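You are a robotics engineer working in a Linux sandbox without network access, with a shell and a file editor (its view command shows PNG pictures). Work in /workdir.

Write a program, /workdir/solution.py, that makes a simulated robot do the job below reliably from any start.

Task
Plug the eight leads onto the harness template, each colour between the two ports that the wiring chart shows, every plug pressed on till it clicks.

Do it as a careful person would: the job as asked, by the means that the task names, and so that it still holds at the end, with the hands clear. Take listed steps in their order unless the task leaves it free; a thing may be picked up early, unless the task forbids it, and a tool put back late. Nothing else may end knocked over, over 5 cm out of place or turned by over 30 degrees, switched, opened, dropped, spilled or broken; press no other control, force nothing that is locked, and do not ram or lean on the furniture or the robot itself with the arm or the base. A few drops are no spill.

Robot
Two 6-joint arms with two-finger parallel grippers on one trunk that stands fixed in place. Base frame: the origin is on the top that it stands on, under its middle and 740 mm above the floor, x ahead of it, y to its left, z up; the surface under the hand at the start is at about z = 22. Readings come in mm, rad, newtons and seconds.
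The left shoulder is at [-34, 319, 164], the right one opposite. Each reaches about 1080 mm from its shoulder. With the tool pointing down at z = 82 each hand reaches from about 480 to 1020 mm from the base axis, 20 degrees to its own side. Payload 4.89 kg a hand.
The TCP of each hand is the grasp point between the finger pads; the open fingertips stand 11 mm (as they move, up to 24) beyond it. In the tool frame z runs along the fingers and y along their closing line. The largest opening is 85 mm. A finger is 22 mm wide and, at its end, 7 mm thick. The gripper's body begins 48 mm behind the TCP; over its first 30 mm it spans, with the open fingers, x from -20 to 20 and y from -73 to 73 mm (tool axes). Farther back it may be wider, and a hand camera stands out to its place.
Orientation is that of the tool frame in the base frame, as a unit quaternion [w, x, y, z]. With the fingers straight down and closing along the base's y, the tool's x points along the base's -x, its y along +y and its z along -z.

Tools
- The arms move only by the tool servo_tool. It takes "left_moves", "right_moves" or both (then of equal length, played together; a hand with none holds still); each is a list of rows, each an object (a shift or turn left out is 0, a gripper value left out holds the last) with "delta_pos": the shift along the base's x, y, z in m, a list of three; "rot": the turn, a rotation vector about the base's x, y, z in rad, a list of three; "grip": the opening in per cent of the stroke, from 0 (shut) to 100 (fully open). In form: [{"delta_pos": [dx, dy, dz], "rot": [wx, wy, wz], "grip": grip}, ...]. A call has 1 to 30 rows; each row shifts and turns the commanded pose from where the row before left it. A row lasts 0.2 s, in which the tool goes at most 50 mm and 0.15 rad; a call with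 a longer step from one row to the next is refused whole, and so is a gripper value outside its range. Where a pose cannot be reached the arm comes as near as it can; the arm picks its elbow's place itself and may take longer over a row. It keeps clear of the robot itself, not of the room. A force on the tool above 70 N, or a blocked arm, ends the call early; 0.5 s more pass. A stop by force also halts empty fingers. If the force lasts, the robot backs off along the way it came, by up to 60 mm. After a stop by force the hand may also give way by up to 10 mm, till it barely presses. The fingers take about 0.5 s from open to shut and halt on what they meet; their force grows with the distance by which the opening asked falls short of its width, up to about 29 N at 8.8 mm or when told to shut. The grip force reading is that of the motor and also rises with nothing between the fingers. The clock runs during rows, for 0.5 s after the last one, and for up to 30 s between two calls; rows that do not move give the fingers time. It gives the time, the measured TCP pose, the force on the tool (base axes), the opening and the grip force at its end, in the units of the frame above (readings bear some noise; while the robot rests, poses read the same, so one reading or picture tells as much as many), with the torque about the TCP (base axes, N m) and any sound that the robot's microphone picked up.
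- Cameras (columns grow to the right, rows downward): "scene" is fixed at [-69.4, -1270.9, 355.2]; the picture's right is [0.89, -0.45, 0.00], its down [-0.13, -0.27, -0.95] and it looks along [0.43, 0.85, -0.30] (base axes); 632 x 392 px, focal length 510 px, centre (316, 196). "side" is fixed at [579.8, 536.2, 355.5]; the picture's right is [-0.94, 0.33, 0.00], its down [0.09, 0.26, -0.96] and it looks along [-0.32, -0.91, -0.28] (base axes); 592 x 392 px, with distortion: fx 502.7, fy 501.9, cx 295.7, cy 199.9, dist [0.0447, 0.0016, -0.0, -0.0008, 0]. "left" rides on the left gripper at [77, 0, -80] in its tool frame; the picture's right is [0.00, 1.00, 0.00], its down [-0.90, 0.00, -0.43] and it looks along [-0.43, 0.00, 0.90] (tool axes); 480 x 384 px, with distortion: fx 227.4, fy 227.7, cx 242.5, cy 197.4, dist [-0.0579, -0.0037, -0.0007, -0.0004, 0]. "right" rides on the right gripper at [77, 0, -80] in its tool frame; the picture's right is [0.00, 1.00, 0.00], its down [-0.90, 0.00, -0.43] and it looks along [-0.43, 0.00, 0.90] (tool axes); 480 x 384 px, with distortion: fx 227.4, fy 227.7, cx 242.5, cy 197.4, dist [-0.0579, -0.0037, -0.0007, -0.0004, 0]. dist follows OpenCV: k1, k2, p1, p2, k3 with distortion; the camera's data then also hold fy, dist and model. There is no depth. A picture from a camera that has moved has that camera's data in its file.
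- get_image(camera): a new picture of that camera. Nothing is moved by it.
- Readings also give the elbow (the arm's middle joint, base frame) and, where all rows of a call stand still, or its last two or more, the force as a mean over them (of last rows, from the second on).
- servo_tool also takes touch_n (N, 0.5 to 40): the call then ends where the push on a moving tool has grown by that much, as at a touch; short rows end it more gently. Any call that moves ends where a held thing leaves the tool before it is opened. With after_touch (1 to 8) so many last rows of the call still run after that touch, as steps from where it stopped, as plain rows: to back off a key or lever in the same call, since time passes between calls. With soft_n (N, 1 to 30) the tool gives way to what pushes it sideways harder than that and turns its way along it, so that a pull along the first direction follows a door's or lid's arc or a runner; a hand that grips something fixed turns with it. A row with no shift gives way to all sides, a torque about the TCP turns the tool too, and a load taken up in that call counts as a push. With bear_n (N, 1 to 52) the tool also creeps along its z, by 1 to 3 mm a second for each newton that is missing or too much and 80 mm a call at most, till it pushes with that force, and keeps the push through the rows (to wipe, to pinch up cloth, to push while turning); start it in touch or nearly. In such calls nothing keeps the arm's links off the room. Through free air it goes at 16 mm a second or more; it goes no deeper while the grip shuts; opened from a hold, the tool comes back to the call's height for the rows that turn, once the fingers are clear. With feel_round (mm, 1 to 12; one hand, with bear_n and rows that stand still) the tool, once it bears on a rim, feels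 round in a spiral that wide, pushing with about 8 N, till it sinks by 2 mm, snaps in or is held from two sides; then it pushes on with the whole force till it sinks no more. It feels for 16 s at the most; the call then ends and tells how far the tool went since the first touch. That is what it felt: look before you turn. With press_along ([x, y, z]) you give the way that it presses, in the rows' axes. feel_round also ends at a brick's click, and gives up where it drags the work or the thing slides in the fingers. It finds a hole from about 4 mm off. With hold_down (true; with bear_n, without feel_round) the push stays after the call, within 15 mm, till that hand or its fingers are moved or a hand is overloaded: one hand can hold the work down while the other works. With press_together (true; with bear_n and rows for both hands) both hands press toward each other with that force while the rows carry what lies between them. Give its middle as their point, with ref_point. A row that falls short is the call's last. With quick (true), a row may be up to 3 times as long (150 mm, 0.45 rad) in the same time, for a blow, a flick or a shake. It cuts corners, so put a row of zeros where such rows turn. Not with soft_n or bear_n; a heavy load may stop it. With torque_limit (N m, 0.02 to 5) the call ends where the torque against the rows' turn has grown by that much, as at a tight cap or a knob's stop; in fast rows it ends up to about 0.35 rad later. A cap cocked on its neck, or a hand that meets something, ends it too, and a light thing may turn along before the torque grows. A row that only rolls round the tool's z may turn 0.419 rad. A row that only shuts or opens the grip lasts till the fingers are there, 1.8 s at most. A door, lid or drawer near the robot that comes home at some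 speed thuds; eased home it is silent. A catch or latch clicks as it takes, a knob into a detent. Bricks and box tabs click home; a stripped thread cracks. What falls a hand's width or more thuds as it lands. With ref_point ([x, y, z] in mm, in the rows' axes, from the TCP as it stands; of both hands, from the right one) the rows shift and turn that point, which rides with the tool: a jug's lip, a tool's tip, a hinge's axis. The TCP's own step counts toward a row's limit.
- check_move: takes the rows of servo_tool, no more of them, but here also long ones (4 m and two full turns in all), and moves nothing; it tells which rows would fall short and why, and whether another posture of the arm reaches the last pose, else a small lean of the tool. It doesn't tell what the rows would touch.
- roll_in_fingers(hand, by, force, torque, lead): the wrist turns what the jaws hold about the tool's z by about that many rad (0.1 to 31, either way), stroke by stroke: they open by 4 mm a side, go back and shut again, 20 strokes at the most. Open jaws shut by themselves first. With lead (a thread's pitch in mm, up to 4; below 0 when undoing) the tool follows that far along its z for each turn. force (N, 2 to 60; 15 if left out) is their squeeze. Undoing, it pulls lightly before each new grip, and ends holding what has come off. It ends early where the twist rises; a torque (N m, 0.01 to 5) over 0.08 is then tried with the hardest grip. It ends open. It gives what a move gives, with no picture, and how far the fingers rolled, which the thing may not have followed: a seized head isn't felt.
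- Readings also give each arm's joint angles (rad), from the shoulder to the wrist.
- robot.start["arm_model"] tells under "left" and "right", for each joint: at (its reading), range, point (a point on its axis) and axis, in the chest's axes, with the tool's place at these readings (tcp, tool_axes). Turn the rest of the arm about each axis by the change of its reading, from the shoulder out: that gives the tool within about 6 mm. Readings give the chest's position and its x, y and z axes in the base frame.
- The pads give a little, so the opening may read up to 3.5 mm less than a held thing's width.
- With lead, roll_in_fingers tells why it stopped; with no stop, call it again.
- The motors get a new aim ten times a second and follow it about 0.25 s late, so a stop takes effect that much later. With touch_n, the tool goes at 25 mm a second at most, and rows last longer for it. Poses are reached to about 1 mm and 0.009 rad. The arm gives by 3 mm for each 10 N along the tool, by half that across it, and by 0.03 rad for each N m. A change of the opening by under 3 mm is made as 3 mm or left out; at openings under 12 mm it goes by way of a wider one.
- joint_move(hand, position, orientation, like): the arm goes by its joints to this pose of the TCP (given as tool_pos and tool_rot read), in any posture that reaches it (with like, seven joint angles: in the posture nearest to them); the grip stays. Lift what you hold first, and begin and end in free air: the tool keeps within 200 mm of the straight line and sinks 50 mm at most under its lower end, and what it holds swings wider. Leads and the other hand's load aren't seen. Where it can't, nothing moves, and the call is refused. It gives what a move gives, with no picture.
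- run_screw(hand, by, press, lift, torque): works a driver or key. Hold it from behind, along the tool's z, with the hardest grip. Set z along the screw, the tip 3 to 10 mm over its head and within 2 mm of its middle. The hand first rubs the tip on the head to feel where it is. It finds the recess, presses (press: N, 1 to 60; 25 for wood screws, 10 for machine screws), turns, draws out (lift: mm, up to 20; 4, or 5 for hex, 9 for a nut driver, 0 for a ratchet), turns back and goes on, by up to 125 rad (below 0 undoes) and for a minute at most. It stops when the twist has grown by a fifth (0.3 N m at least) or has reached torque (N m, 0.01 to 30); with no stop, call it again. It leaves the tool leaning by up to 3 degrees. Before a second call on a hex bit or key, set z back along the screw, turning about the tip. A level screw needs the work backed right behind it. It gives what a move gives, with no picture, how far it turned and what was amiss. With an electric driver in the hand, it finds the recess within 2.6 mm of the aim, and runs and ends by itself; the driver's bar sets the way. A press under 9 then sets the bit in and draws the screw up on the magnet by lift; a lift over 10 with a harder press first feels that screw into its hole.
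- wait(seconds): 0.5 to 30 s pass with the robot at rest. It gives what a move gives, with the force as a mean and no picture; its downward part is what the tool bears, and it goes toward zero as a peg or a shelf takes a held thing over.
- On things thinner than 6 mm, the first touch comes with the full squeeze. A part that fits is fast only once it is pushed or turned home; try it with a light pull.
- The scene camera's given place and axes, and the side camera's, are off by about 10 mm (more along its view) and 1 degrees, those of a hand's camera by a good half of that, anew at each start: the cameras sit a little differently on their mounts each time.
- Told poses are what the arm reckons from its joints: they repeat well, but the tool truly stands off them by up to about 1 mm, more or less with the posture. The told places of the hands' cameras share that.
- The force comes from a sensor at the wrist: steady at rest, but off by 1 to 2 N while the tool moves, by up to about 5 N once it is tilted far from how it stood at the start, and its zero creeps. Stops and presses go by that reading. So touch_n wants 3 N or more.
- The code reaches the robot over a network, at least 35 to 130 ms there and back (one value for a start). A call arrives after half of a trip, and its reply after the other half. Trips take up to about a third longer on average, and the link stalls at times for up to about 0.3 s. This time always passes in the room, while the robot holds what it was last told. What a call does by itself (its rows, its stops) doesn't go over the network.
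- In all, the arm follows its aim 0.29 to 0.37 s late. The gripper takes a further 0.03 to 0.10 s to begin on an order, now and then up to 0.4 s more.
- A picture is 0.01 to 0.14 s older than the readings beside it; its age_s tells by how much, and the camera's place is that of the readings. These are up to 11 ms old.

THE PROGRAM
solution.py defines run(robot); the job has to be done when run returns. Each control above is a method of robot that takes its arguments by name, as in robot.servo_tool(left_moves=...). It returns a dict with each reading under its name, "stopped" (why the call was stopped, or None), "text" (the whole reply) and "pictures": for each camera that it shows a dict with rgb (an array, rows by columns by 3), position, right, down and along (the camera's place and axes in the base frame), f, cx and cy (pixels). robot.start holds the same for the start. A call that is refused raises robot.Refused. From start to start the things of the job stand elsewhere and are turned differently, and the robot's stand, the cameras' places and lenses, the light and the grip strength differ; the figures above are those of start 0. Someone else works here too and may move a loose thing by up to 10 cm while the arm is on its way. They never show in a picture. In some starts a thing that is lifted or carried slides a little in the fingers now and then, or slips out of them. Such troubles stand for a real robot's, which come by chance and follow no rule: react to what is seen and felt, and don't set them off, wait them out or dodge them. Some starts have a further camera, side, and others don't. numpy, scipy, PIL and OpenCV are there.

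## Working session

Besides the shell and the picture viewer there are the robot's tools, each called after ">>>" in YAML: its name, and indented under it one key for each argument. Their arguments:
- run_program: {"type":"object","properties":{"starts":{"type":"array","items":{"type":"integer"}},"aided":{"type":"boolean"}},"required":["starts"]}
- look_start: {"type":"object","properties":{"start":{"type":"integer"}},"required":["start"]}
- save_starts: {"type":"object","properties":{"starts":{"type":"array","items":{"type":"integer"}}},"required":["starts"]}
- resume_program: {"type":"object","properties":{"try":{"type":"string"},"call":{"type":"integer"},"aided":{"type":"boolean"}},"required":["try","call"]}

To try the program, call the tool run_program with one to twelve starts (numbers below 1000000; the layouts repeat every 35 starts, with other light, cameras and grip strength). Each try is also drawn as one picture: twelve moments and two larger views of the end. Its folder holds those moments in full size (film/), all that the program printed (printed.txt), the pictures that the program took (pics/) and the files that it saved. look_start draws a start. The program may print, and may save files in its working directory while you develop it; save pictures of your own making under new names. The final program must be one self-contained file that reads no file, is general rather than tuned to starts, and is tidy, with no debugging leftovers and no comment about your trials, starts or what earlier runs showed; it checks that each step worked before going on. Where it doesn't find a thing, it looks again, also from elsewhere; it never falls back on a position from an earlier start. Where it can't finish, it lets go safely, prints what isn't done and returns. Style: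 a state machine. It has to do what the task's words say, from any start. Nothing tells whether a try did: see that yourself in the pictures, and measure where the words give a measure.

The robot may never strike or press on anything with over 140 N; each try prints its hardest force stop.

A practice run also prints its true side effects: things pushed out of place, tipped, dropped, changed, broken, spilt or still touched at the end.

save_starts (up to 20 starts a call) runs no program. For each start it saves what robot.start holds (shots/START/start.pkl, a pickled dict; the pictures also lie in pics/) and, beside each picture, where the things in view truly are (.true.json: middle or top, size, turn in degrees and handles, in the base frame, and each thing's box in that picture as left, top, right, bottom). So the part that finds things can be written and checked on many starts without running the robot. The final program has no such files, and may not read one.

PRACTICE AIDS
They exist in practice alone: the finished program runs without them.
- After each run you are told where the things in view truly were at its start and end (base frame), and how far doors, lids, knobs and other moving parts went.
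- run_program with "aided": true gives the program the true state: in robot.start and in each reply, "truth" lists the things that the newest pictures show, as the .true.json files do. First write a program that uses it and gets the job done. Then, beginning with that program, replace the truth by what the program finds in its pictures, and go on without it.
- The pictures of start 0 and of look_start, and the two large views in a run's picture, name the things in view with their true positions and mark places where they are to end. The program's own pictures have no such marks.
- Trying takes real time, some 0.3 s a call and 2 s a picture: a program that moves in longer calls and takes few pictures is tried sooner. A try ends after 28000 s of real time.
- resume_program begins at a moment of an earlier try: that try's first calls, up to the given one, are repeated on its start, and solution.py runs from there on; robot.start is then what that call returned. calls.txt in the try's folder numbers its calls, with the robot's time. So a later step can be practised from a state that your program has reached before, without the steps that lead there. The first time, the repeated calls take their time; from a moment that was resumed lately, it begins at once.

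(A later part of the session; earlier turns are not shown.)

>>> run_program:
  starts: [0,1,2,4,5,7,11,12,14,16,17,19]
  aided: true

```text
start 0: the program ran to its end; ended at 47 s after 42 calls; force stops 0; side effects: none; picture: runs/010_start0/film.png
truly, at the start (base frame, mm): white lead middle [261.0, -113.0, 6.0]; white plug middle [176.0, -98.0, 10.0], turned 16.0 degrees; white plug middle [315.0, -176.0, 10.0], turned 96.0 degrees; yellow lead middle [265.0, -769.0, 5.0]; yellow plug middle [169.0, -780.0, 10.0], turned 44.0 degrees; yellow plug middle [362.0, -776.0, 8.0], turned -143.0 degrees; blue lead middle [318.0, -614.0, 5.0]; blue plug middle [177.0, -652.0, 10.0], turned 41.0 degrees; blue plug middle [426.0, -640.0, 7.0], turned 32.0 degrees; green lead middle [288.0, -701.0, 5.0]; green plug middle [177.0, -754.0, 10.0], turned 48.0 degrees; green plug middle [410.0, -705.0, 10.0], turned 156.0 degrees; purple lead middle [337.0, 58.0, 6.0]; purple plug middle [250.0, 38.0, 10.0], turned 53.0 degrees; purple plug middle [409.0, 9.0, 10.0], turned 107.0 degrees; orange lead middle [453.0, -645.0, 5.0]
truly, at the end (base frame, mm): white lead middle [261.0, -113.0, 6.0]; white plug middle [176.0, -98.0, 10.0], turned 16.0 degrees; white plug middle [315.0, -176.0, 10.0], turned 96.0 degrees; yellow lead middle [265.0, -769.0, 5.0]; yellow plug middle [169.0, -780.0, 10.0], turned 44.0 degrees; yellow plug middle [362.0, -776.0, 8.0], turned -143.0 degrees; blue lead middle [318.0, -614.0, 5.0]; blue plug middle [177.0, -652.0, 10.0], turned 41.0 degrees; blue plug middle [426.0, -640.0, 7.0], turned 32.0 degrees; green lead middle [288.0, -701.0, 5.0]; green plug middle [177.0, -754.0, 10.0], turned 48.0 degrees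; green plug middle [410.0, -705.0, 10.0], turned 156.0 degrees; purple lead middle [337.0, 58.0, 6.0]; purple plug middle [250.0, 38.0, 10.0], turned 53.0 degrees; purple plug middle [409.0, 9.0, 10.0], turned 107.0 degrees; orange lead middle [453.0, -645.0, 5.0]
start 1798568414.7850459
 19.3 right [399.6, -384.9, 259.9] cmd [ 400. -385.  260.] F [-0.6, -0.3, 0.2] M [0.02, -0.08, 0.02] op 85.1 0.0  
 21.6 right [280.1, -90.4, 169.8] cmd [280. -90. 170.] F [0.1, -1.2, -1.3] M [0.17, 0.06, -0.03] op 85.1 0.0  
 23.1 right [401.1, -89.9, 169.5] cmd [400. -90. 170.] F [-1.3, -0.6, -2.1] M [0.08, -0.09, 0.0] op 85.1 0.1  
 24.6 right [541.1, -69.9, 169.5] cmd [540. -70. 170.] F [-1.2, -1.2, -1.0] M [0.16, -0.13, -0.04] op 85.1 0.2  
 31.7 right [260.8, -699.4, 169.0] cmd [ 260. -700.  170.] F [0.2, -0.1, -1.6] M [0.03, 0.08, 0.01] op 85.1 0.1  
 33.4 right [411.1, -699.4, 168.6] cmd [ 410. -700.  170.] F [-1.5, -1.1, -1.1] M [0.14, -0.16, -0.03] op 85.1 0.0  
 35.1 right [560.8, -719.1, 169.3] cmd [ 560. -720.  170.] F [-1.1, -1.4, -1.2] M [0.19, -0.1, -0.05] op 85.1 0.1  
 39.1 right [382.6, -811.0, 74.5] cmd [ 382. -811.   75.] F [0.5, -0.6, -1.1] M [0.09, 0.1, 0.01] op 85.1 0.0  
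 40.4 right [382.3, -740.2, 74.1] cmd [ 382. -741.   75.] F [-0.3, -2.0, -1.1] M [0.28, -0.03, -0.05] op 85.1 0.0  
 45.1 right [446.6, -674.8, 74.1] cmd [ 446. -675.   75.] F [-0.2, -1.4, -1.9] M [0.19, 0.03, 0.0] op 85.1 0.0  
 46.4 right [446.8, -605.0, 74.2] cmd [ 446. -605.   75.] F [-1.1, -1.0, -2.0] M [0.15, -0.11, -0.02] op 85.1 0.1  
end 1798568452.8349648 38.04991936683655 47.5

start 1: the program ran to its end; ended at 38 s after 28 calls; force stops 0; side effects: none; picture: runs/010_start1/film.png
truly, at the start (base frame, mm): white lead middle [369.0, -69.0, 6.0]; white plug middle [285.0, -79.0, 10.0], turned 37.0 degrees; white plug middle [441.0, -116.0, 10.0], turned 117.0 degrees; yellow lead middle [192.0, -689.0, 4.0]; yellow plug middle [87.0, -716.0, 8.0], turned 10.0 degrees; yellow plug middle [290.0, -724.0, 10.0], turned 138.0 degrees; blue lead middle [280.0, -575.0, 4.0]; blue plug middle [136.0, -604.0, 10.0], turned 35.0 degrees; blue plug middle [420.0, -615.0, 10.0], turned 141.0 degrees; green lead middle [400.0, -737.0, 5.0]; green plug middle [290.0, -791.0, 10.0], turned 49.0 degrees; green plug middle [522.0, -737.0, 10.0], turned 157.0 degrees; purple lead middle [301.0, 47.0, 6.0]; purple plug middle [232.0, -9.0, 10.0], turned 77.0 degrees; purple plug middle [388.0, 31.0, 10.0], turned 131.0 degrees; orange lead middle [221.0, -638.0, 5.0]
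truly, at the end (base frame, mm): white lead middle [369.0, -69.0, 6.0]; white plug middle [285.0, -79.0, 10.0], turned 37.0 degrees; white plug middle [441.0, -116.0, 10.0], turned 117.0 degrees; yellow lead middle [192.0, -689.0, 4.0]; yellow plug middle [87.0, -716.0, 8.0], turned 10.0 degrees; yellow plug middle [290.0, -724.0, 10.0], turned 138.0 degrees; blue lead middle [280.0, -575.0, 4.0]; blue plug middle [136.0, -604.0, 10.0], turned 35.0 degrees; blue plug middle [420.0, -615.0, 10.0], turned 141.0 degrees; green lead middle [400.0, -737.0, 5.0]; green plug middle [290.0, -791.0, 10.0], turned 49.0 degrees; green plug middle [522.0, -737.0, 10.0], turned 157.0 degrees; purple lead middle [301.0, 47.0, 6.0]; purple plug middle [232.0, -9.0, 10.0], turned 77.0 degrees; purple plug middle [388.0, 31.0, 10.0], turned 131.0 degrees; orange lead middle [221.0, -638.0, 5.0]
start 1798568388.478
 21.6 right [399.8, -384.9, 259.3] cmd [ 400. -385.  260.] F [0.0, -0.1, -0.7] M [-0.03, -0.04, -0.02] op 85.1 0.0  
 24.0 right [280.1, -89.7, 168.9] cmd [280. -90. 170.] F [0.5, -1.2, -0.1] M [0.2, 0.07, -0.06] op 85.1 0.2  
 25.6 right [400.7, -90.4, 169.7] cmd [400. -90. 170.] F [0.0, -1.1, 0.0] M [0.18, 0.01, -0.06] op 85.1 0.0  
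 27.2 right [540.4, -70.8, 169.7] cmd [540. -70. 170.] F [0.7, -0.6, 0.5] M [0.09, 0.08, -0.04] op 85.1 0.1  
 34.4 right [260.8, -699.9, 169.1] cmd [ 260. -700.  170.] F [0.8, -0.6, 0.3] M [0.1, 0.11, -0.04] op 85.1 0.1  
 36.1 right [411.5, -699.6, 168.9] cmd [ 410. -700.  170.] F [-0.3, -0.8, 0.1] M [0.12, -0.04, -0.05] op 85.1 0.0  
 37.9 right [561.0, -719.8, 169.1] cmd [ 560. -720.  170.] F [0.3, -0.7, -0.1] M [0.11, 0.05, -0.04] op 85.1 0.0  
end 1798568422.028979 33.55097985267639 37.9

start 2: the program ran to its end; ended at 47 s after 35 calls; force stops 0; side effects: none; picture: runs/010_start2/film.png
truly, at the start (base frame, mm): white lead middle [363.0, -74.0, 6.0]; white plug middle [283.0, -103.0, 10.0], turned 50.0 degrees; white plug middle [443.0, -102.0, 10.0], turned 130.0 degrees; yellow lead middle [252.0, -770.0, 9.0]; yellow plug middle [172.0, -779.0, 10.0], turned 58.0 degrees; yellow plug middle [270.0, -811.0, 8.0], turned -96.0 degrees; blue lead middle [442.0, -644.0, 5.0]; blue plug middle [299.0, -617.0, 10.0], turned 13.0 degrees; blue plug middle [557.0, -734.0, 10.0], turned 119.0 degrees; green lead middle [368.0, -757.0, 5.0]; green plug middle [249.0, -803.0, 10.0], turned 32.0 degrees; green plug middle [492.0, -742.0, 10.0], turned 167.0 degrees; purple lead middle [439.0, 4.0, 6.0]; purple plug middle [349.0, 7.0, 10.0], turned 47.0 degrees; purple plug middle [524.0, -34.0, 8.0], turned 116.0 degrees; orange lead middle [323.0, -598.0, 5.0]
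truly, at the end (base frame, mm): white lead middle [363.0, -74.0, 6.0]; white plug middle [283.0, -103.0, 10.0], turned 50.0 degrees; white plug middle [443.0, -102.0, 10.0], turned 130.0 degrees; yellow lead middle [252.0, -770.0, 9.0]; yellow plug middle [172.0, -779.0, 10.0], turned 58.0 degrees; yellow plug middle [270.0, -811.0, 8.0], turned -96.0 degrees; blue lead middle [442.0, -644.0, 5.0]; blue plug middle [299.0, -617.0, 10.0], turned 13.0 degrees; blue plug middle [557.0, -734.0, 10.0], turned 119.0 degrees; green lead middle [368.0, -757.0, 5.0]; green plug middle [249.0, -803.0, 10.0], turned 32.0 degrees; green plug middle [492.0, -742.0, 10.0], turned 167.0 degrees; purple lead middle [439.0, 4.0, 6.0]; purple plug middle [349.0, 7.0, 10.0], turned 47.0 degrees; purple plug middle [524.0, -34.0, 8.0], turned 116.0 degrees; orange lead middle [323.0, -598.0, 5.0]
start 1798568399.5661216
 21.8 right [400.4, -384.9, 260.2] cmd [ 400. -385.  260.] F [-0.3, 0.8, 0.0] M [-0.07, -0.03, -0.04] op 85.3 0.1  
 24.5 right [280.5, -90.7, 169.9] cmd [280. -90. 170.] F [0.5, 0.3, 0.5] M [-0.06, 0.01, 0.01] op 85.3 0.1  
 26.1 right [400.9, -90.0, 169.5] cmd [400. -90. 170.] F [-0.5, 0.6, 0.7] M [-0.12, -0.11, 0.02] op 85.3 0.2  
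 27.8 right [541.0, -70.5, 170.1] cmd [540. -70. 170.] F [-0.1, 0.6, 0.1] M [-0.12, -0.05, 0.01] op 85.3 0.0  
 35.2 right [261.2, -700.2, 169.7] cmd [ 260. -700.  170.] F [0.5, 0.5, 0.5] M [-0.08, 0.03, 0.01] op 85.3 0.1  
 37.1 right [411.2, -699.4, 169.9] cmd [ 410. -700.  170.] F [-0.6, 0.4, 0.5] M [-0.09, -0.13, 0.01] op 85.3 0.1  
 39.0 right [561.1, -719.3, 170.1] cmd [ 560. -720.  170.] F [-1.0, 0.7, 0.0] M [-0.13, -0.18, 0.02] op 85.3 0.1  
 43.8 right [290.6, -846.0, 75.1] cmd [ 290. -846.   75.] F [-0.4, 1.4, 0.0] M [-0.21, -0.07, 0.04] op 85.3 0.1  
 45.3 right [291.2, -775.8, 75.1] cmd [ 290. -776.   75.] F [-0.2, -0.3, 0.1] M [0.03, -0.06, -0.01] op 85.3 0.1  
end 1798568437.8959167 38.3297963142395 46.5

start 4: the program ran to its end; ended at 46 s after 35 calls; force stops 0; side effects: none; picture: runs/010_start4/film.png
truly, at the start (base frame, mm): white lead middle [329.0, -119.0, 6.0]; white plug middle [261.0, -170.0, 10.0], turned 67.0 degrees; white plug middle [414.0, -124.0, 10.0], turned 147.0 degrees; yellow lead middle [215.0, -734.0, 5.0]; yellow plug middle [116.0, -788.0, 10.0], turned 51.0 degrees; yellow plug middle [328.0, -729.0, 10.0], turned 161.0 degrees; blue lead middle [246.0, -574.0, 4.0]; blue plug middle [100.0, -537.0, 10.0], turned 20.0 degrees; blue plug middle [383.0, -607.0, 7.0], turned -113.0 degrees; green lead middle [418.0, -588.0, 5.0]; green plug middle [296.0, -578.0, 10.0], turned 18.0 degrees; green plug middle [522.0, -651.0, 10.0], turned 126.0 degrees; purple lead middle [380.0, 29.0, 6.0]; purple plug middle [291.0, 32.0, 10.0], turned 36.0 degrees; purple plug middle [435.0, -41.0, 10.0], turned 90.0 degrees; orange lead middle [308.0, -647.0, 5.0]
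truly, at the end (base frame, mm): white lead middle [329.0, -119.0, 6.0]; white plug middle [261.0, -170.0, 10.0], turned 67.0 degrees; white plug middle [414.0, -124.0, 10.0], turned 147.0 degrees; yellow lead middle [215.0, -734.0, 5.0]; yellow plug middle [116.0, -788.0, 10.0], turned 51.0 degrees; yellow plug middle [328.0, -729.0, 10.0], turned 161.0 degrees; blue lead middle [246.0, -574.0, 4.0]; blue plug middle [100.0, -537.0, 10.0], turned 20.0 degrees; blue plug middle [383.0, -607.0, 7.0], turned -113.0 degrees; green lead middle [418.0, -588.0, 5.0]; green plug middle [296.0, -578.0, 10.0], turned 18.0 degrees; green plug middle [522.0, -651.0, 10.0], turned 126.0 degrees; purple lead middle [380.0, 29.0, 6.0]; purple plug middle [291.0, 32.0, 10.0], turned 36.0 degrees; purple plug middle [435.0, -41.0, 10.0], turned 90.0 degrees; orange lead middle [308.0, -647.0, 5.0]
start 1798568388.4835055
 20.8 right [400.4, -385.2, 259.9] cmd [ 400. -385.  260.] F [-0.3, 0.6, -0.7] M [-0.07, -0.11, -0.1] op 85.0 0.0  
 23.3 right [280.2, -90.1, 169.4] cmd [280. -90. 170.] F [-0.3, -0.3, 0.8] M [0.05, -0.05, -0.01] op 85.0 0.0  
 25.0 right [400.9, -90.4, 169.4] cmd [400. -90. 170.] F [-0.3, 0.1, 0.7] M [-0.01, -0.04, 0.0] op 85.0 0.1  
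 26.8 right [541.0, -70.1, 169.4] cmd [540. -70. 170.] F [0.7, -0.3, 0.6] M [0.04, 0.07, -0.01] op 85.0 0.1  
 34.3 right [260.8, -699.6, 170.1] cmd [ 260. -700.  170.] F [0.9, 0.6, 0.9] M [-0.07, 0.11, 0.03] op 85.0 0.2  
 36.3 right [410.8, -699.0, 169.9] cmd [ 410. -700.  170.] F [-0.2, 0.1, 0.8] M [-0.03, -0.04, 0.02] op 85.0 0.0  
 38.3 right [560.7, -719.4, 169.3] cmd [ 560. -720.  170.] F [0.1, 0.2, 0.9] M [-0.02, 0.0, 0.01] op 85.0 0.2  
 43.0 right [403.4, -641.7, 74.4] cmd [ 403. -642.   75.] F [-0.2, 0.3, 0.3] M [-0.03, -0.01, 0.0] op 85.0 0.1  
 44.6 right [403.7, -571.8, 74.8] cmd [ 403. -572.   75.] F [1.2, -0.2, 0.2] M [0.03, 0.18, 0.0] op 85.0 0.1  
end 1798568428.2096205 39.726115465164185 46.0

start 5: the program ran to its end; ended at 48 s after 42 calls; force stops 0; side effects: none; picture: runs/010_start5/film.png
truly, at the start (base frame, mm): white lead middle [235.0, -77.0, 6.0]; white plug middle [175.0, -137.0, 10.0], turned 76.0 degrees; white plug middle [320.0, -68.0, 10.0], turned 156.0 degrees; yellow lead middle [285.0, -767.0, 5.0]; yellow plug middle [168.0, -781.0, 10.0], turned 26.0 degrees; yellow plug middle [381.0, -778.0, 7.0], turned 85.0 degrees; blue lead middle [322.0, -648.0, 10.0]; blue plug middle [168.0, -653.0, 10.0], turned 16.0 degrees; blue plug middle [443.0, -659.0, 8.0], turned 37.0 degrees; green lead middle [410.0, -658.0, 5.0]; green plug middle [293.0, -695.0, 10.0], turned 40.0 degrees; green plug middle [530.0, -678.0, 10.0], turned 148.0 degrees; purple lead middle [287.0, 40.0, 6.0]; purple plug middle [216.0, -13.0, 10.0], turned 75.0 degrees; purple plug middle [373.0, 22.0, 10.0], turned 129.0 degrees; orange lead middle [270.0, -641.0, 5.0]
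truly, at the end (base frame, mm): white lead middle [235.0, -77.0, 6.0]; white plug middle [175.0, -137.0, 10.0], turned 76.0 degrees; white plug middle [320.0, -68.0, 10.0], turned 156.0 degrees; yellow lead middle [285.0, -767.0, 5.0]; yellow plug middle [168.0, -781.0, 10.0], turned 26.0 degrees; yellow plug middle [381.0, -778.0, 7.0], turned 85.0 degrees; blue lead middle [322.0, -648.0, 10.0]; blue plug middle [168.0, -653.0, 10.0], turned 16.0 degrees; blue plug middle [443.0, -659.0, 8.0], turned 37.0 degrees; green lead middle [410.0, -658.0, 5.0]; green plug middle [293.0, -695.0, 10.0], turned 40.0 degrees; green plug middle [530.0, -678.0, 10.0], turned 148.0 degrees; purple lead middle [287.0, 40.0, 6.0]; purple plug middle [216.0, -13.0, 10.0], turned 75.0 degrees; purple plug middle [373.0, 22.0, 10.0], turned 129.0 degrees; orange lead middle [270.0, -641.0, 5.0]
start 1798568414.5789046
 19.7 right [399.7, -384.8, 260.1] cmd [ 400. -385.  260.] F [-1.4, 1.6, 0.7] M [-0.24, -0.13, -0.09] op 85.2 0.1  
 22.0 right [280.0, -90.1, 170.1] cmd [280. -90. 170.] F [0.8, -0.2, -0.8] M [0.07, 0.14, 0.01] op 85.2 0.1  
 23.5 right [400.6, -90.7, 169.2] cmd [400. -90. 170.] F [0.5, -0.3, -0.7] M [0.06, 0.08, 0.01] op 85.2 0.1  
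 25.0 right [540.8, -70.9, 169.6] cmd [540. -70. 170.] F [0.5, -0.7, -0.9] M [0.12, 0.09, -0.01] op 85.2 0.1  
 32.1 right [260.8, -699.4, 169.5] cmd [ 260. -700.  170.] F [0.2, 0.4, -0.1] M [-0.01, 0.03, 0.03] op 85.2 0.1  
 33.8 right [410.8, -699.8, 169.1] cmd [ 410. -700.  170.] F [-0.3, -0.4, -0.9] M [0.07, -0.02, 0.02] op 85.2 0.0  
 35.5 right [560.9, -720.1, 169.5] cmd [ 560. -720.  170.] F [0.1, -0.7, -1.4] M [0.12, 0.05, -0.01] op 85.2 0.1  
 39.7 right [401.7, -812.5, 74.6] cmd [ 401. -813.   75.] F [0.0, -0.1, -0.9] M [0.03, 0.02, 0.02] op 85.2 0.1  
 41.0 right [402.1, -743.4, 74.7] cmd [ 401. -743.   75.] F [0.1, -0.7, -0.2] M [0.1, -0.02, -0.01] op 85.2 0.0  
 45.6 right [463.7, -693.6, 74.4] cmd [ 463. -694.   75.] F [0.4, -0.5, -0.8] M [0.07, 0.07, 0.01] op 85.2 0.2  
 46.9 right [463.6, -624.3, 74.2] cmd [ 463. -624.   75.] F [0.1, -0.7, -0.5] M [0.13, 0.0, 0.01] op 85.2 0.1  
end 1798568452.675819 38.09691500663757 48.0

start 7: the program ran to its end; ended at 36 s after 28 calls; force stops 0; side effects: none; picture: runs/010_start7/film.png
truly, at the start (base frame, mm): white lead middle [240.0, -91.0, 6.0]; white plug middle [156.0, -82.0, 10.0], turned 24.0 degrees; white plug middle [300.0, -151.0, 10.0], turned 104.0 degrees; yellow lead middle [316.0, -765.0, 5.0]; yellow plug middle [204.0, -780.0, 10.0], turned 29.0 degrees; yellow plug middle [423.0, -801.0, 10.0], turned 139.0 degrees; blue lead middle [296.0, -538.0, 4.0]; blue plug middle [152.0, -561.0, 10.0], turned 32.0 degrees; blue plug middle [435.0, -584.0, 10.0], turned 138.0 degrees; green lead middle [431.0, -703.0, 5.0]; green plug middle [310.0, -685.0, 10.0], turned 14.0 degrees; green plug middle [531.0, -773.0, 10.0], turned 122.0 degrees; purple lead middle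 [366.0, 54.0, 6.0]; purple plug middle [286.0, 16.0, 10.0], turned 64.0 degrees; purple plug middle [447.0, 19.0, 10.0], turned 116.0 degrees; orange lead middle [341.0, -643.0, 5.0]
truly, at the end (base frame, mm): white lead middle [240.0, -91.0, 6.0]; white plug middle [156.0, -82.0, 10.0], turned 24.0 degrees; white plug middle [300.0, -151.0, 10.0], turned 104.0 degrees; yellow lead middle [316.0, -765.0, 5.0]; yellow plug middle [204.0, -780.0, 10.0], turned 29.0 degrees; yellow plug middle [423.0, -801.0, 10.0], turned 139.0 degrees; blue lead middle [296.0, -538.0, 4.0]; blue plug middle [152.0, -561.0, 10.0], turned 32.0 degrees; blue plug middle [435.0, -584.0, 10.0], turned 138.0 degrees; green lead middle [431.0, -703.0, 5.0]; green plug middle [310.0, -685.0, 10.0], turned 14.0 degrees; green plug middle [531.0, -773.0, 10.0], turned 122.0 degrees; purple lead middle [366.0, 54.0, 6.0]; purple plug middle [286.0, 16.0, 10.0], turned 64.0 degrees; purple plug middle [447.0, 19.0, 10.0], turned 116.0 degrees; orange lead middle [341.0, -643.0, 5.0]
start 1798568399.411435
 20.0 right [400.2, -385.1, 259.8] cmd [ 400. -385.  260.] F [0.6, 1.0, -0.8] M [-0.14, 0.03, -0.09] op 85.1 0.1  
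 22.4 right [279.9, -90.2, 169.2] cmd [280. -90. 170.] F [-0.4, -0.8, 0.1] M [0.09, -0.04, -0.04] op 85.1 0.3  
 23.9 right [400.8, -90.4, 169.1] cmd [400. -90. 170.] F [-1.3, -0.4, -0.1] M [0.05, -0.18, -0.01] op 85.1 0.2  
 25.5 right [540.7, -70.8, 169.2] cmd [540. -70. 170.] F [-0.7, 0.1, 0.0] M [0.0, -0.07, 0.02] op 85.1 0.0  
 32.7 right [260.7, -699.6, 169.3] cmd [ 260. -700.  170.] F [-0.2, -0.7, 0.9] M [0.07, -0.05, -0.01] op 85.1 0.0  
 34.5 right [410.9, -699.5, 168.8] cmd [ 410. -700.  170.] F [-1.2, 0.1, 0.0] M [-0.03, -0.16, 0.0] op 85.1 0.0  
 36.3 right [560.9, -719.9, 168.8] cmd [ 560. -720.  170.] F [-0.8, -0.4, 0.6] M [0.06, -0.15, -0.02] op 85.1 0.1  
end 1798568431.4636457 32.05221152305603 36.3

start 11: the program ran to its end; ended at 63 s after 49 calls; force stops 0; side effects: none; picture: runs/010_start11/film.png
truly, at the start (base frame, mm): white lead middle [255.0, -82.0, 6.0]; white plug middle [178.0, -119.0, 10.0], turned 57.0 degrees; white plug middle [338.0, -101.0, 10.0], turned 136.0 degrees; yellow lead middle [262.0, -789.0, 4.0]; yellow plug middle [169.0, -779.0, 10.0], turned 50.0 degrees; yellow plug middle [364.0, -774.0, 8.0], turned -159.0 degrees; blue lead middle [282.0, -605.0, 4.0]; blue plug middle [144.0, -654.0, 10.0], turned 43.0 degrees; blue plug middle [427.0, -625.0, 10.0], turned 149.0 degrees; green lead middle [259.0, -725.0, 5.0]; green plug middle [166.0, -730.0, 9.0], turned 162.0 degrees; green plug middle [386.0, -738.0, 10.0], turned 159.0 degrees; purple lead middle [376.0, 15.0, 5.0]; purple plug middle [285.0, -1.0, 8.0], turned 68.0 degrees; purple plug middle [465.0, -18.0, 10.0], turned 110.0 degrees; orange lead middle [279.0, -695.0, 4.0]
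truly, at the end (base frame, mm): white lead middle [255.0, -82.0, 6.0]; white plug middle [178.0, -119.0, 10.0], turned 57.0 degrees; white plug middle [338.0, -101.0, 10.0], turned 136.0 degrees; yellow lead middle [262.0, -789.0, 4.0]; yellow plug middle [169.0, -779.0, 10.0], turned 50.0 degrees; yellow plug middle [364.0, -774.0, 8.0], turned -159.0 degrees; blue lead middle [282.0, -605.0, 4.0]; blue plug middle [144.0, -654.0, 10.0], turned 43.0 degrees; blue plug middle [427.0, -625.0, 10.0], turned 149.0 degrees; green lead middle [259.0, -725.0, 5.0]; green plug middle [166.0, -730.0, 9.0], turned 162.0 degrees; green plug middle [386.0, -738.0, 10.0], turned 159.0 degrees; purple lead middle [376.0, 15.0, 5.0]; purple plug middle [285.0, -1.0, 8.0], turned 68.0 degrees; purple plug middle [465.0, -18.0, 10.0], turned 110.0 degrees; orange lead middle [279.0, -695.0, 4.0]
start 1798568399.1952214
 21.8 right [400.3, -384.6, 259.2] cmd [ 400. -385.  260.] F [1.3, 1.2, -1.1] M [-0.17, 0.1, -0.07] op 85.2 0.1  
 24.2 right [280.2, -89.8, 169.1] cmd [280. -90. 170.] F [-0.7, -1.3, -0.1] M [0.18, -0.12, -0.08] op 85.2 0.1  
 25.9 right [400.5, -89.8, 169.7] cmd [400. -90. 170.] F [-0.9, -0.8, -0.1] M [0.09, -0.14, -0.06] op 85.2 0.0  
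 27.5 right [541.3, -69.8, 169.2] cmd [540. -70. 170.] F [-0.6, -1.2, 0.2] M [0.15, -0.11, -0.09] op 85.2 0.0  
 34.8 right [260.6, -699.6, 169.1] cmd [ 260. -700.  170.] F [-0.1, -0.8, -0.2] M [0.12, -0.02, -0.04] op 85.2 0.1  
 36.7 right [411.1, -698.9, 168.7] cmd [ 410. -700.  170.] F [-1.5, -0.8, 0.1] M [0.1, -0.23, -0.06] op 85.2 0.1  
 38.5 right [560.3, -719.3, 168.8] cmd [ 560. -720.  170.] F [-1.1, -1.0, 0.2] M [0.11, -0.18, -0.07] op 85.2 0.1  
 42.8 right [384.5, -808.3, 74.2] cmd [ 384. -809.   75.] F [0.0, -0.6, 0.2] M [0.09, -0.02, -0.01] op 85.2 0.1  
 44.2 right [384.7, -737.9, 74.2] cmd [ 384. -739.   75.] F [-0.4, -1.2, 0.5] M [0.17, -0.11, -0.04] op 85.2 0.1  
 49.5 right [186.1, -764.0, 74.4] cmd [ 186. -765.   75.] F [-0.5, -0.7, 0.8] M [0.12, -0.1, -0.03] op 85.2 0.2  
 50.9 right [186.5, -694.6, 74.5] cmd [ 186. -695.   75.] F [-0.8, -1.4, 0.2] M [0.19, -0.16, -0.05] op 85.2 0.0  
 60.5 right [305.3, -34.9, 74.1] cmd [305. -36.  75.] F [-0.3, -0.4, 0.1] M [0.07, -0.05, -0.01] op 85.2 0.0  
 62.0 right [305.0, 35.7, 74.0] cmd [305.  34.  75.] F [-0.2, -1.2, 0.0] M [0.18, -0.05, -0.05] op 85.2 0.0  
end 1798568449.9205952 50.725374698638916 63.2

start 12: the program ran to its end; ended at 42 s after 35 calls; force stops 0; side effects: none; picture: runs/010_start12/film.png
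truly, at the start (base frame, mm): white lead middle [217.0, -178.0, 6.0]; white plug middle [145.0, -223.0, 10.0], turned 63.0 degrees; white plug middle [301.0, -188.0, 10.0], turned 143.0 degrees; yellow lead middle [437.0, -756.0, 5.0]; yellow plug middle [325.0, -746.0, 10.0], turned 17.0 degrees; yellow plug middle [533.0, -814.0, 10.0], turned 127.0 degrees; blue lead middle [348.0, -621.0, 21.0]; blue plug middle [479.0, -589.0, 7.0], turned -152.0 degrees; blue plug middle [265.0, -593.0, 7.0], turned 56.0 degrees; green lead middle [351.0, -727.0, 5.0]; green plug middle [230.0, -746.0, 10.0], turned 31.0 degrees; green plug middle [467.0, -766.0, 10.0], turned 139.0 degrees; purple lead middle [392.0, -71.0, 6.0]; purple plug middle [310.0, -106.0, 10.0], turned 61.0 degrees; purple plug middle [471.0, -110.0, 10.0], turned 115.0 degrees; orange lead middle [276.0, -648.0, 5.0]
truly, at the end (base frame, mm): white lead middle [217.0, -178.0, 6.0]; white plug middle [145.0, -223.0, 10.0], turned 63.0 degrees; white plug middle [301.0, -188.0, 10.0], turned 143.0 degrees; yellow lead middle [437.0, -756.0, 5.0]; yellow plug middle [325.0, -746.0, 10.0], turned 17.0 degrees; yellow plug middle [533.0, -814.0, 10.0], turned 127.0 degrees; blue lead middle [348.0, -621.0, 21.0]; blue plug middle [479.0, -589.0, 7.0], turned -152.0 degrees; blue plug middle [265.0, -593.0, 7.0], turned 56.0 degrees; green lead middle [351.0, -727.0, 5.0]; green plug middle [230.0, -746.0, 10.0], turned 31.0 degrees; green plug middle [467.0, -766.0, 10.0], turned 139.0 degrees; purple lead middle [392.0, -71.0, 6.0]; purple plug middle [310.0, -106.0, 10.0], turned 61.0 degrees; purple plug middle [471.0, -110.0, 10.0], turned 115.0 degrees; orange lead middle [276.0, -648.0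, 5.0]
start 1798568388.4750848
 18.9 right [400.2, -385.3, 260.3] cmd [ 400. -385.  260.] F [-1.3, 1.3, -0.2] M [-0.19, -0.19, -0.09] op 85.1 0.1  
 21.3 right [280.3, -90.2, 169.5] cmd [280. -90. 170.] F [1.0, 0.7, 0.5] M [-0.1, 0.15, 0.03] op 85.1 0.0  
 22.8 right [401.1, -91.0, 169.2] cmd [400. -90. 170.] F [0.9, 0.4, 0.3] M [-0.07, 0.14, 0.03] op 85.1 0.1  
 24.3 right [541.2, -70.1, 169.2] cmd [540. -70. 170.] F [0.7, 0.7, -0.1] M [-0.11, 0.13, 0.04] op 85.1 0.0  
 31.4 right [260.8, -700.0, 169.1] cmd [ 260. -700.  170.] F [1.2, 0.6, 0.8] M [-0.1, 0.15, 0.02] op 85.1 0.1  
 33.2 right [411.2, -699.1, 169.3] cmd [ 410. -700.  170.] F [0.6, 0.3, 0.2] M [-0.06, 0.09, 0.01] op 85.1 0.0  
 34.9 right [561.0, -719.9, 169.6] cmd [ 560. -720.  170.] F [1.0, 0.2, 0.6] M [-0.04, 0.13, 0.01] op 85.1 0.0  
 39.6 right [499.7, -623.4, 74.3] cmd [ 499. -624.   75.] F [0.9, 0.6, 0.0] M [-0.1, 0.13, 0.01] op 85.1 0.1  
 40.9 right [500.5, -553.7, 74.2] cmd [ 499. -554.   75.] F [0.7, 0.4, 0.8] M [-0.06, 0.09, 0.01] op 85.1 0.0  
end 1798568425.2804463 36.80536222457886 42.0

start 14: the program ran to its end; ended at 53 s after 42 calls; force stops 0; side effects: none; picture: runs/010_start14/film.png
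truly, at the start (base frame, mm): white lead middle [195.0, -68.0, 6.0]; white plug middle [279.0, -65.0, 10.0], turned 151.0 degrees; yellow lead middle [231.0, -812.0, 4.0]; yellow plug middle [118.0, -793.0, 8.0], turned -7.0 degrees; yellow plug middle [312.0, -789.0, 8.0], turned -80.0 degrees; blue lead middle [351.0, -573.0, 4.0]; blue plug middle [205.0, -581.0, 10.0], turned 26.0 degrees; blue plug middle [485.0, -633.0, 10.0], turned 132.0 degrees; green lead middle [346.0, -726.0, 5.0]; green plug middle [225.0, -709.0, 10.0], turned 15.0 degrees; green plug middle [447.0, -795.0, 10.0], turned 123.0 degrees; purple lead middle [199.0, 47.0, 6.0]; purple plug middle [121.0, 5.0, 10.0], turned 66.0 degrees; purple plug middle [282.0, 14.0, 10.0], turned 120.0 degrees; orange lead middle [241.0, -673.0, 5.0]; orange plug middle [137.0, -750.0, 10.0], turned 60.0 degrees
truly, at the end (base frame, mm): white lead middle [195.0, -68.0, 6.0]; white plug middle [279.0, -65.0, 10.0], turned 151.0 degrees; yellow lead middle [231.0, -812.0, 4.0]; yellow plug middle [118.0, -793.0, 8.0], turned -7.0 degrees; yellow plug middle [312.0, -789.0, 8.0], turned -80.0 degrees; blue lead middle [351.0, -573.0, 4.0]; blue plug middle [205.0, -581.0, 10.0], turned 26.0 degrees; blue plug middle [485.0, -633.0, 10.0], turned 132.0 degrees; green lead middle [346.0, -726.0, 5.0]; green plug middle [225.0, -709.0, 10.0], turned 15.0 degrees; green plug middle [447.0, -795.0, 10.0], turned 123.0 degrees; purple lead middle [199.0, 47.0, 6.0]; purple plug middle [121.0, 5.0, 10.0], turned 66.0 degrees; purple plug middle [282.0, 14.0, 10.0], turned 120.0 degrees; orange lead middle [241.0, -673.0, 5.0]; orange plug middle [137.0, -750.0, 10.0], turned 60.0 degrees
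start 1798568414.1638541
 21.5 right [400.3, -384.9, 260.1] cmd [ 400. -385.  260.] F [-1.0, 0.9, 0.7] M [-0.1, -0.05, -0.06] op 85.3 0.1  
 23.9 right [280.6, -90.2, 169.7] cmd [280. -90. 170.] F [-0.1, -0.9, -0.3] M [0.12, 0.0, -0.01] op 85.3 0.0  
 25.5 right [401.5, -90.6, 169.8] cmd [400. -90. 170.] F [-1.3, -0.2, -0.3] M [0.01, -0.15, -0.01] op 85.3 0.1  
 27.1 right [541.3, -70.1, 169.9] cmd [540. -70. 170.] F [-0.9, -0.3, -0.2] M [0.04, -0.13, 0.0] op 85.3 0.1  
 34.5 right [261.1, -699.4, 170.4] cmd [ 260. -700.  170.] F [-0.1, -0.7, 0.3] M [0.09, -0.04, 0.0] op 85.3 0.0  
 36.3 right [411.6, -699.4, 170.0] cmd [ 410. -700.  170.] F [-1.6, -0.6, 0.3] M [0.07, -0.22, 0.0] op 85.3 0.1  
 38.1 right [561.4, -719.6, 170.0] cmd [ 560. -720.  170.] F [-1.0, -0.5, 0.1] M [0.06, -0.13, -0.01] op 85.3 0.1  
 43.3 right [138.9, -827.6, 74.4] cmd [ 138. -828.   75.] F [-0.3, 0.2, 0.6] M [-0.01, -0.07, 0.0] op 85.3 0.1  
 44.7 right [138.7, -757.8, 74.7] cmd [ 138. -758.   75.] F [-0.9, -0.3, 0.3] M [0.04, -0.15, 0.0] op 85.3 0.1  
 50.6 right [332.9, -824.2, 74.5] cmd [ 332. -824.   75.] F [0.5, 0.5, 0.8] M [-0.08, 0.07, 0.02] op 85.3 0.0  
 52.0 right [332.1, -754.0, 74.3] cmd [ 332. -754.   75.] F [0.3, -0.7, -0.1] M [0.09, 0.04, -0.02] op 85.3 0.2  
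end 1798568456.4857605 42.32190680503845 53.2

start 16: the program ran to its end; ended at 62 s after 49 calls; force stops 0; side effects: none; picture: runs/010_start16/film.png
truly, at the start (base frame, mm): white lead middle [380.0, -49.0, 6.0]; white plug middle [296.0, -59.0, 10.0], turned 38.0 degrees; white plug middle [453.0, -93.0, 10.0], turned 118.0 degrees; yellow lead middle [362.0, -728.0, 3.0]; yellow plug middle [296.0, -755.0, 9.0], turned -134.0 degrees; yellow plug middle [432.0, -703.0, 10.0], turned 32.0 degrees; blue lead middle [435.0, -579.0, 4.0]; blue plug middle [289.0, -585.0, 10.0], turned 25.0 degrees; blue plug middle [567.0, -641.0, 10.0], turned 131.0 degrees; green lead middle [302.0, -737.0, 11.0]; green plug middle [176.0, -738.0, 10.0], turned 13.0 degrees; green plug middle [388.0, -742.0, 8.0], turned -4.0 degrees; purple lead middle [417.0, 58.0, 6.0]; purple plug middle [331.0, 35.0, 10.0], turned 54.0 degrees; purple plug middle [490.0, 10.0, 10.0], turned 108.0 degrees; orange lead middle [375.0, -672.0, 5.0]
truly, at the end (base frame, mm): white lead middle [380.0, -49.0, 6.0]; white plug middle [296.0, -59.0, 10.0], turned 38.0 degrees; white plug middle [453.0, -93.0, 10.0], turned 118.0 degrees; yellow lead middle [362.0, -728.0, 3.0]; yellow plug middle [296.0, -755.0, 9.0], turned -134.0 degrees; yellow plug middle [432.0, -703.0, 10.0], turned 32.0 degrees; blue lead middle [435.0, -579.0, 4.0]; blue plug middle [289.0, -585.0, 10.0], turned 25.0 degrees; blue plug middle [567.0, -641.0, 10.0], turned 131.0 degrees; green lead middle [302.0, -737.0, 11.0]; green plug middle [176.0, -738.0, 10.0], turned 13.0 degrees; green plug middle [388.0, -742.0, 8.0], turned -4.0 degrees; purple lead middle [417.0, 58.0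, 6.0]; purple plug middle [331.0, 35.0, 10.0], turned 54.0 degrees; purple plug middle [490.0, 10.0, 10.0], turned 108.0 degrees; orange lead middle [375.0, -672.0, 5.0]
start 1798568399.8033147
 22.8 right [401.7, -384.2, 259.7] cmd [ 400. -385.  260.] F [-0.2, 0.4, 0.3] M [-0.07, 0.03, -0.04] op 85.3 0.0  
 25.4 right [281.1, -89.5, 168.6] cmd [280. -90. 170.] F [-0.6, -0.5, -0.2] M [0.05, -0.11, -0.02] op 85.3 0.1  
 27.1 right [401.6, -89.9, 168.9] cmd [400. -90. 170.] F [-0.8, -0.4, -0.3] M [0.03, -0.11, -0.02] op 85.3 0.1  
 28.9 right [541.7, -70.1, 169.2] cmd [540. -70. 170.] F [-1.0, -0.1, 0.1] M [-0.01, -0.16, -0.01] op 85.3 0.1  
 36.5 right [261.6, -699.1, 169.2] cmd [ 260. -700.  170.] F [-0.4, -0.7, -0.1] M [0.1, -0.07, -0.03] op 85.3 0.0  
 38.4 right [411.7, -699.1, 169.4] cmd [ 410. -700.  170.] F [-0.7, -0.3, -0.5] M [0.01, -0.09, -0.02] op 85.3 0.2  
 40.5 right [561.8, -719.8, 169.5] cmd [ 560. -720.  170.] F [-1.1, -0.1, -0.3] M [-0.01, -0.15, -0.02] op 85.3 0.0  
 44.9 right [317.4, -789.3, 74.0] cmd [ 316. -790.   75.] F [-0.1, -0.9, 0.2] M [0.11, -0.03, -0.02] op 85.3 0.0  
 46.5 right [317.4, -719.2, 74.1] cmd [ 316. -720.   75.] F [-0.5, -0.9, -0.1] M [0.11, -0.09, -0.03] op 85.3 0.0  
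 51.8 right [453.3, -737.5, 74.0] cmd [ 452. -738.   75.] F [-0.6, -0.4, 0.4] M [0.03, -0.11, 0.0] op 85.3 0.0  
 53.3 right [453.9, -667.9, 73.8] cmd [ 452. -668.   75.] F [-0.3, -0.8, -0.4] M [0.1, -0.05, -0.02] op 85.3 0.0  
 58.5 right [409.3, -776.8, 74.0] cmd [ 408. -777.   75.] F [-0.2, -0.4, 0.4] M [0.05, -0.05, 0.0] op 85.3 0.0  
 60.1 right [410.1, -706.6, 74.0] cmd [ 408. -707.   75.] F [-0.5, -1.1, -0.1] M [0.14, -0.08, -0.03] op 85.3 0.2  
end 1798568449.0572433 49.25392937660217 61.4

start 17: the program ran to its end; ended at 53 s after 42 calls; force stops 0; side effects: none; picture: runs/010_start17/film.png
truly, at the start (base frame, mm): white lead middle [352.0, -84.0, 6.0]; white plug middle [268.0, -83.0, 10.0], turned 30.0 degrees; white plug middle [418.0, -137.0, 10.0], turned 110.0 degrees; yellow lead middle [216.0, -804.0, 2.0]; yellow plug middle [115.0, -781.0, 7.0], turned -79.0 degrees; yellow plug middle [315.0, -792.0, 7.0], turned -72.0 degrees; blue lead middle [223.0, -637.0, 4.0]; blue plug middle [104.0, -722.0, 10.0], turned 59.0 degrees; blue plug middle [368.0, -616.0, 10.0], turned 165.0 degrees; green lead middle [373.0, -724.0, 5.0]; green plug middle [268.0, -787.0, 10.0], turned 52.0 degrees; green plug middle [495.0, -715.0, 10.0], turned 161.0 degrees; purple lead middle [316.0, 9.0, 6.0]; purple plug middle [228.0, -5.0, 10.0], turned 48.0 degrees; purple plug middle [384.0, -48.0, 10.0], turned 102.0 degrees; orange lead middle [319.0, -687.0, 5.0]
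truly, at the end (base frame, mm): white lead middle [352.0, -84.0, 6.0]; white plug middle [268.0, -83.0, 10.0], turned 30.0 degrees; white plug middle [418.0, -137.0, 10.0], turned 110.0 degrees; yellow lead middle [216.0, -804.0, 2.0]; yellow plug middle [115.0, -781.0, 7.0], turned -79.0 degrees; yellow plug middle [315.0, -792.0, 7.0], turned -72.0 degrees; blue lead middle [223.0, -637.0, 4.0]; blue plug middle [104.0, -722.0, 10.0], turned 59.0 degrees; blue plug middle [368.0, -616.0, 10.0], turned 165.0 degrees; green lead middle [373.0, -724.0, 5.0]; green plug middle [268.0, -787.0, 10.0], turned 52.0 degrees; green plug middle [495.0, -715.0, 10.0], turned 161.0 degrees; purple lead middle [316.0, 9.0, 6.0]; purple plug middle [228.0, -5.0, 10.0], turned 48.0 degrees; purple plug middle [384.0, -48.0, 10.0], turned 102.0 degrees; orange lead middle [319.0, -687.0, 5.0]
start 1798568388.4750354
 20.8 right [400.3, -385.0, 260.3] cmd [ 400. -385.  260.] F [-1.1, -1.4, 0.4] M [0.17, -0.11, 0.06] op 85.1 0.0  
 23.2 right [280.1, -89.9, 170.0] cmd [280. -90. 170.] F [-1.2, 0.5, 0.1] M [-0.07, -0.16, 0.03] op 85.1 0.1  
 24.8 right [401.2, -90.4, 169.6] cmd [400. -90. 170.] F [-1.4, 0.6, 0.4] M [-0.09, -0.2, 0.05] op 85.1 0.0  
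 26.4 right [540.6, -70.3, 169.5] cmd [540. -70. 170.] F [-1.3, 1.4, 0.1] M [-0.2, -0.17, 0.07] op 85.1 0.0  
 33.7 right [260.8, -699.7, 170.0] cmd [ 260. -700.  170.] F [-0.5, 0.8, 0.4] M [-0.1, -0.08, 0.04] op 85.1 0.0  
 35.7 right [411.2, -699.6, 169.9] cmd [ 410. -700.  170.] F [-1.3, 0.7, 0.1] M [-0.11, -0.18, 0.04] op 85.1 0.0  
 37.6 right [561.1, -720.0, 169.8] cmd [ 560. -720.  170.] F [-1.3, 0.7, 0.4] M [-0.11, -0.19, 0.03] op 85.1 0.0  
 43.0 right [136.0, -815.5, 75.1] cmd [ 135. -816.   75.] F [-0.4, 0.8, -0.2] M [-0.12, -0.04, 0.02] op 85.1 0.1  
 44.4 right [135.8, -746.2, 74.0] cmd [ 135. -746.   75.] F [-1.3, -0.2, -0.1] M [0.02, -0.18, 0.0] op 85.1 0.1  
 50.6 right [336.3, -827.3, 74.0] cmd [ 335. -827.   75.] F [-0.5, 0.8, 0.7] M [-0.12, -0.08, 0.03] op 85.1 0.0  
 52.0 right [336.3, -757.7, 74.1] cmd [ 335. -757.   75.] F [-0.8, 0.6, 0.7] M [-0.08, -0.13, 0.01] op 85.1 0.1  
end 1798568433.8618846 45.386850118637085 53.2

start 19: the program ran to its end; ended at 59 s after 42 calls; force stops 0; side effects: none; picture: runs/010_start19/film.png
truly, at the start (base frame, mm): white lead middle [358.0, -121.0, 12.0]; white plug middle [298.0, -179.0, 13.0], turned 76.0 degrees; white plug middle [444.0, -114.0, 10.0], turned 157.0 degrees; yellow lead middle [281.0, -763.0, 6.0]; yellow plug middle [166.0, -780.0, 10.0], turned 38.0 degrees; yellow plug middle [399.0, -761.0, 8.0], turned -173.0 degrees; blue lead middle [409.0, -652.0, 4.0]; blue plug middle [264.0, -624.0, 10.0], turned 18.0 degrees; blue plug middle [549.0, -714.0, 8.0], turned 160.0 degrees; green lead middle [227.0, -633.0, 5.0]; green plug middle [121.0, -693.0, 10.0], turned 52.0 degrees; green plug middle [350.0, -628.0, 10.0], turned 160.0 degrees; purple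 lead middle [317.0, 23.0, 6.0]; purple plug middle [234.0, -10.0, 10.0], turned 60.0 degrees; purple plug middle [395.0, -18.0, 10.0], turned 114.0 degrees; orange lead middle [365.0, -704.0, 5.0]
truly, at the end (base frame, mm): white lead middle [358.0, -121.0, 12.0]; white plug middle [298.0, -179.0, 13.0], turned 76.0 degrees; white plug middle [444.0, -114.0, 10.0], turned 157.0 degrees; yellow lead middle [281.0, -763.0, 6.0]; yellow plug middle [166.0, -780.0, 10.0], turned 38.0 degrees; yellow plug middle [399.0, -761.0, 8.0], turned -173.0 degrees; blue lead middle [409.0, -652.0, 4.0]; blue plug middle [264.0, -624.0, 10.0], turned 18.0 degrees; blue plug middle [549.0, -714.0, 8.0], turned 160.0 degrees; green lead middle [227.0, -633.0, 5.0]; green plug middle [121.0, -693.0, 10.0], turned 52.0 degrees; green plug middle [350.0, -628.0, 10.0], turned 160.0 degrees; purple lead middle [317.0, 23.0, 6.0]; purple plug middle [234.0, -10.0, 10.0], turned 60.0 degrees; purple plug middle [395.0, -18.0, 10.0], turned 114.0 degrees; orange lead middle [365.0, -704.0, 5.0]
start 1798568414.7958372
 21.1 right [400.0, -383.8, 259.9] cmd [ 400. -385.  260.] F [0.6, -1.4, 0.6] M [0.12, 0.14, 0.13] op 85.2 0.1  
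 23.7 right [280.5, -90.2, 169.3] cmd [280. -90. 170.] F [-0.6, 0.1, -0.7] M [0.04, -0.09, 0.0] op 85.2 0.0  
 25.4 right [401.0, -90.1, 169.0] cmd [400. -90. 170.] F [-1.5, 0.9, -0.2] M [-0.09, -0.23, 0.02] op 85.2 0.0  
 27.1 right [540.8, -69.8, 168.9] cmd [540. -70. 170.] F [-1.1, 0.2, 0.0] M [0.02, -0.17, -0.01] op 85.2 0.2  
 34.8 right [260.7, -699.1, 170.0] cmd [ 260. -700.  170.] F [-0.4, 0.3, -0.5] M [0.02, -0.07, 0.0] op 85.2 0.1  
 36.7 right [411.0, -698.9, 169.7] cmd [ 410. -700.  170.] F [-1.2, 0.3, -0.5] M [0.0, -0.18, 0.0] op 85.2 0.1  
 38.7 right [561.2, -718.9, 169.8] cmd [ 560. -720.  170.] F [-1.2, 0.6, -0.1] M [-0.04, -0.17, 0.02] op 85.2 0.0  
 46.0 right [318.9, -214.1, 74.4] cmd [ 318. -214.   75.] F [-0.2, 0.6, 0.4] M [-0.04, -0.06, 0.01] op 85.2 0.1  
 47.5 right [318.7, -143.8, 74.1] cmd [ 318. -144.   75.] F [-0.6, 0.0, 0.5] M [0.04, -0.12, 0.0] op 85.2 0.0  
 55.9 right [419.5, -796.6, 73.8] cmd [ 419. -796.   75.] F [-0.4, 0.7, 0.5] M [-0.07, -0.09, 0.01] op 85.2 0.1  
 57.4 right [419.9, -726.7, 73.9] cmd [ 419. -726.   75.] F [-1.3, 0.5, 0.3] M [-0.05, -0.22, 0.01] op 85.2 0.1  
end 1798568459.855444 45.05960726737976 58.7
```

```bash
cd /workdir; ls runs; for d in runs/01* runs/02*; do echo $d $(grep -h '^start\|^end' $d/printed.txt); done
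```

```text
002_start1
003_start0
004_start0
005_start0
006_start0
007_start0
008_start0
009_start0
010_start0
010_start1
010_start11
010_start12
010_start14
010_start16
010_start17
010_start19
010_start2
010_start4
010_start5
010_start7
runs/010_start0 start 1798568414.7850459 end 1798568452.8349648 38.04991936683655 47.5
runs/010_start1 start 1798568388.478 end 1798568422.028979 33.55097985267639 37.9
runs/010_start11 start 1798568399.1952214 end 1798568449.9205952 50.725374698638916 63.2
runs/010_start12 start 1798568388.4750848 end 1798568425.2804463 36.80536222457886 42.0
runs/010_start14 start 1798568414.1638541 end 1798568456.4857605 42.32190680503845 53.2
runs/010_start16 start 1798568399.8033147 end 1798568449.0572433 49.25392937660217 61.4
runs/010_start17 start 1798568388.4750354 end 1798568433.8618846 45.386850118637085 53.2
runs/010_start19 start 1798568414.7958372 end 1798568459.855444 45.05960726737976 58.7
runs/010_start2 start 1798568399.5661216 end 1798568437.8959167 38.3297963142395 46.5
runs/010_start4 start 1798568388.4835055 end 1798568428.2096205 39.726115465164185 46.0
runs/010_start5 start 1798568414.5789046 end 1798568452.675819 38.09691500663757 48.0
runs/010_start7 start 1798568399.411435 end 1798568431.4636457 32.05221152305603 36.3
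runs/02*grep: runs/02*/printed.txt: No such file or directory
```

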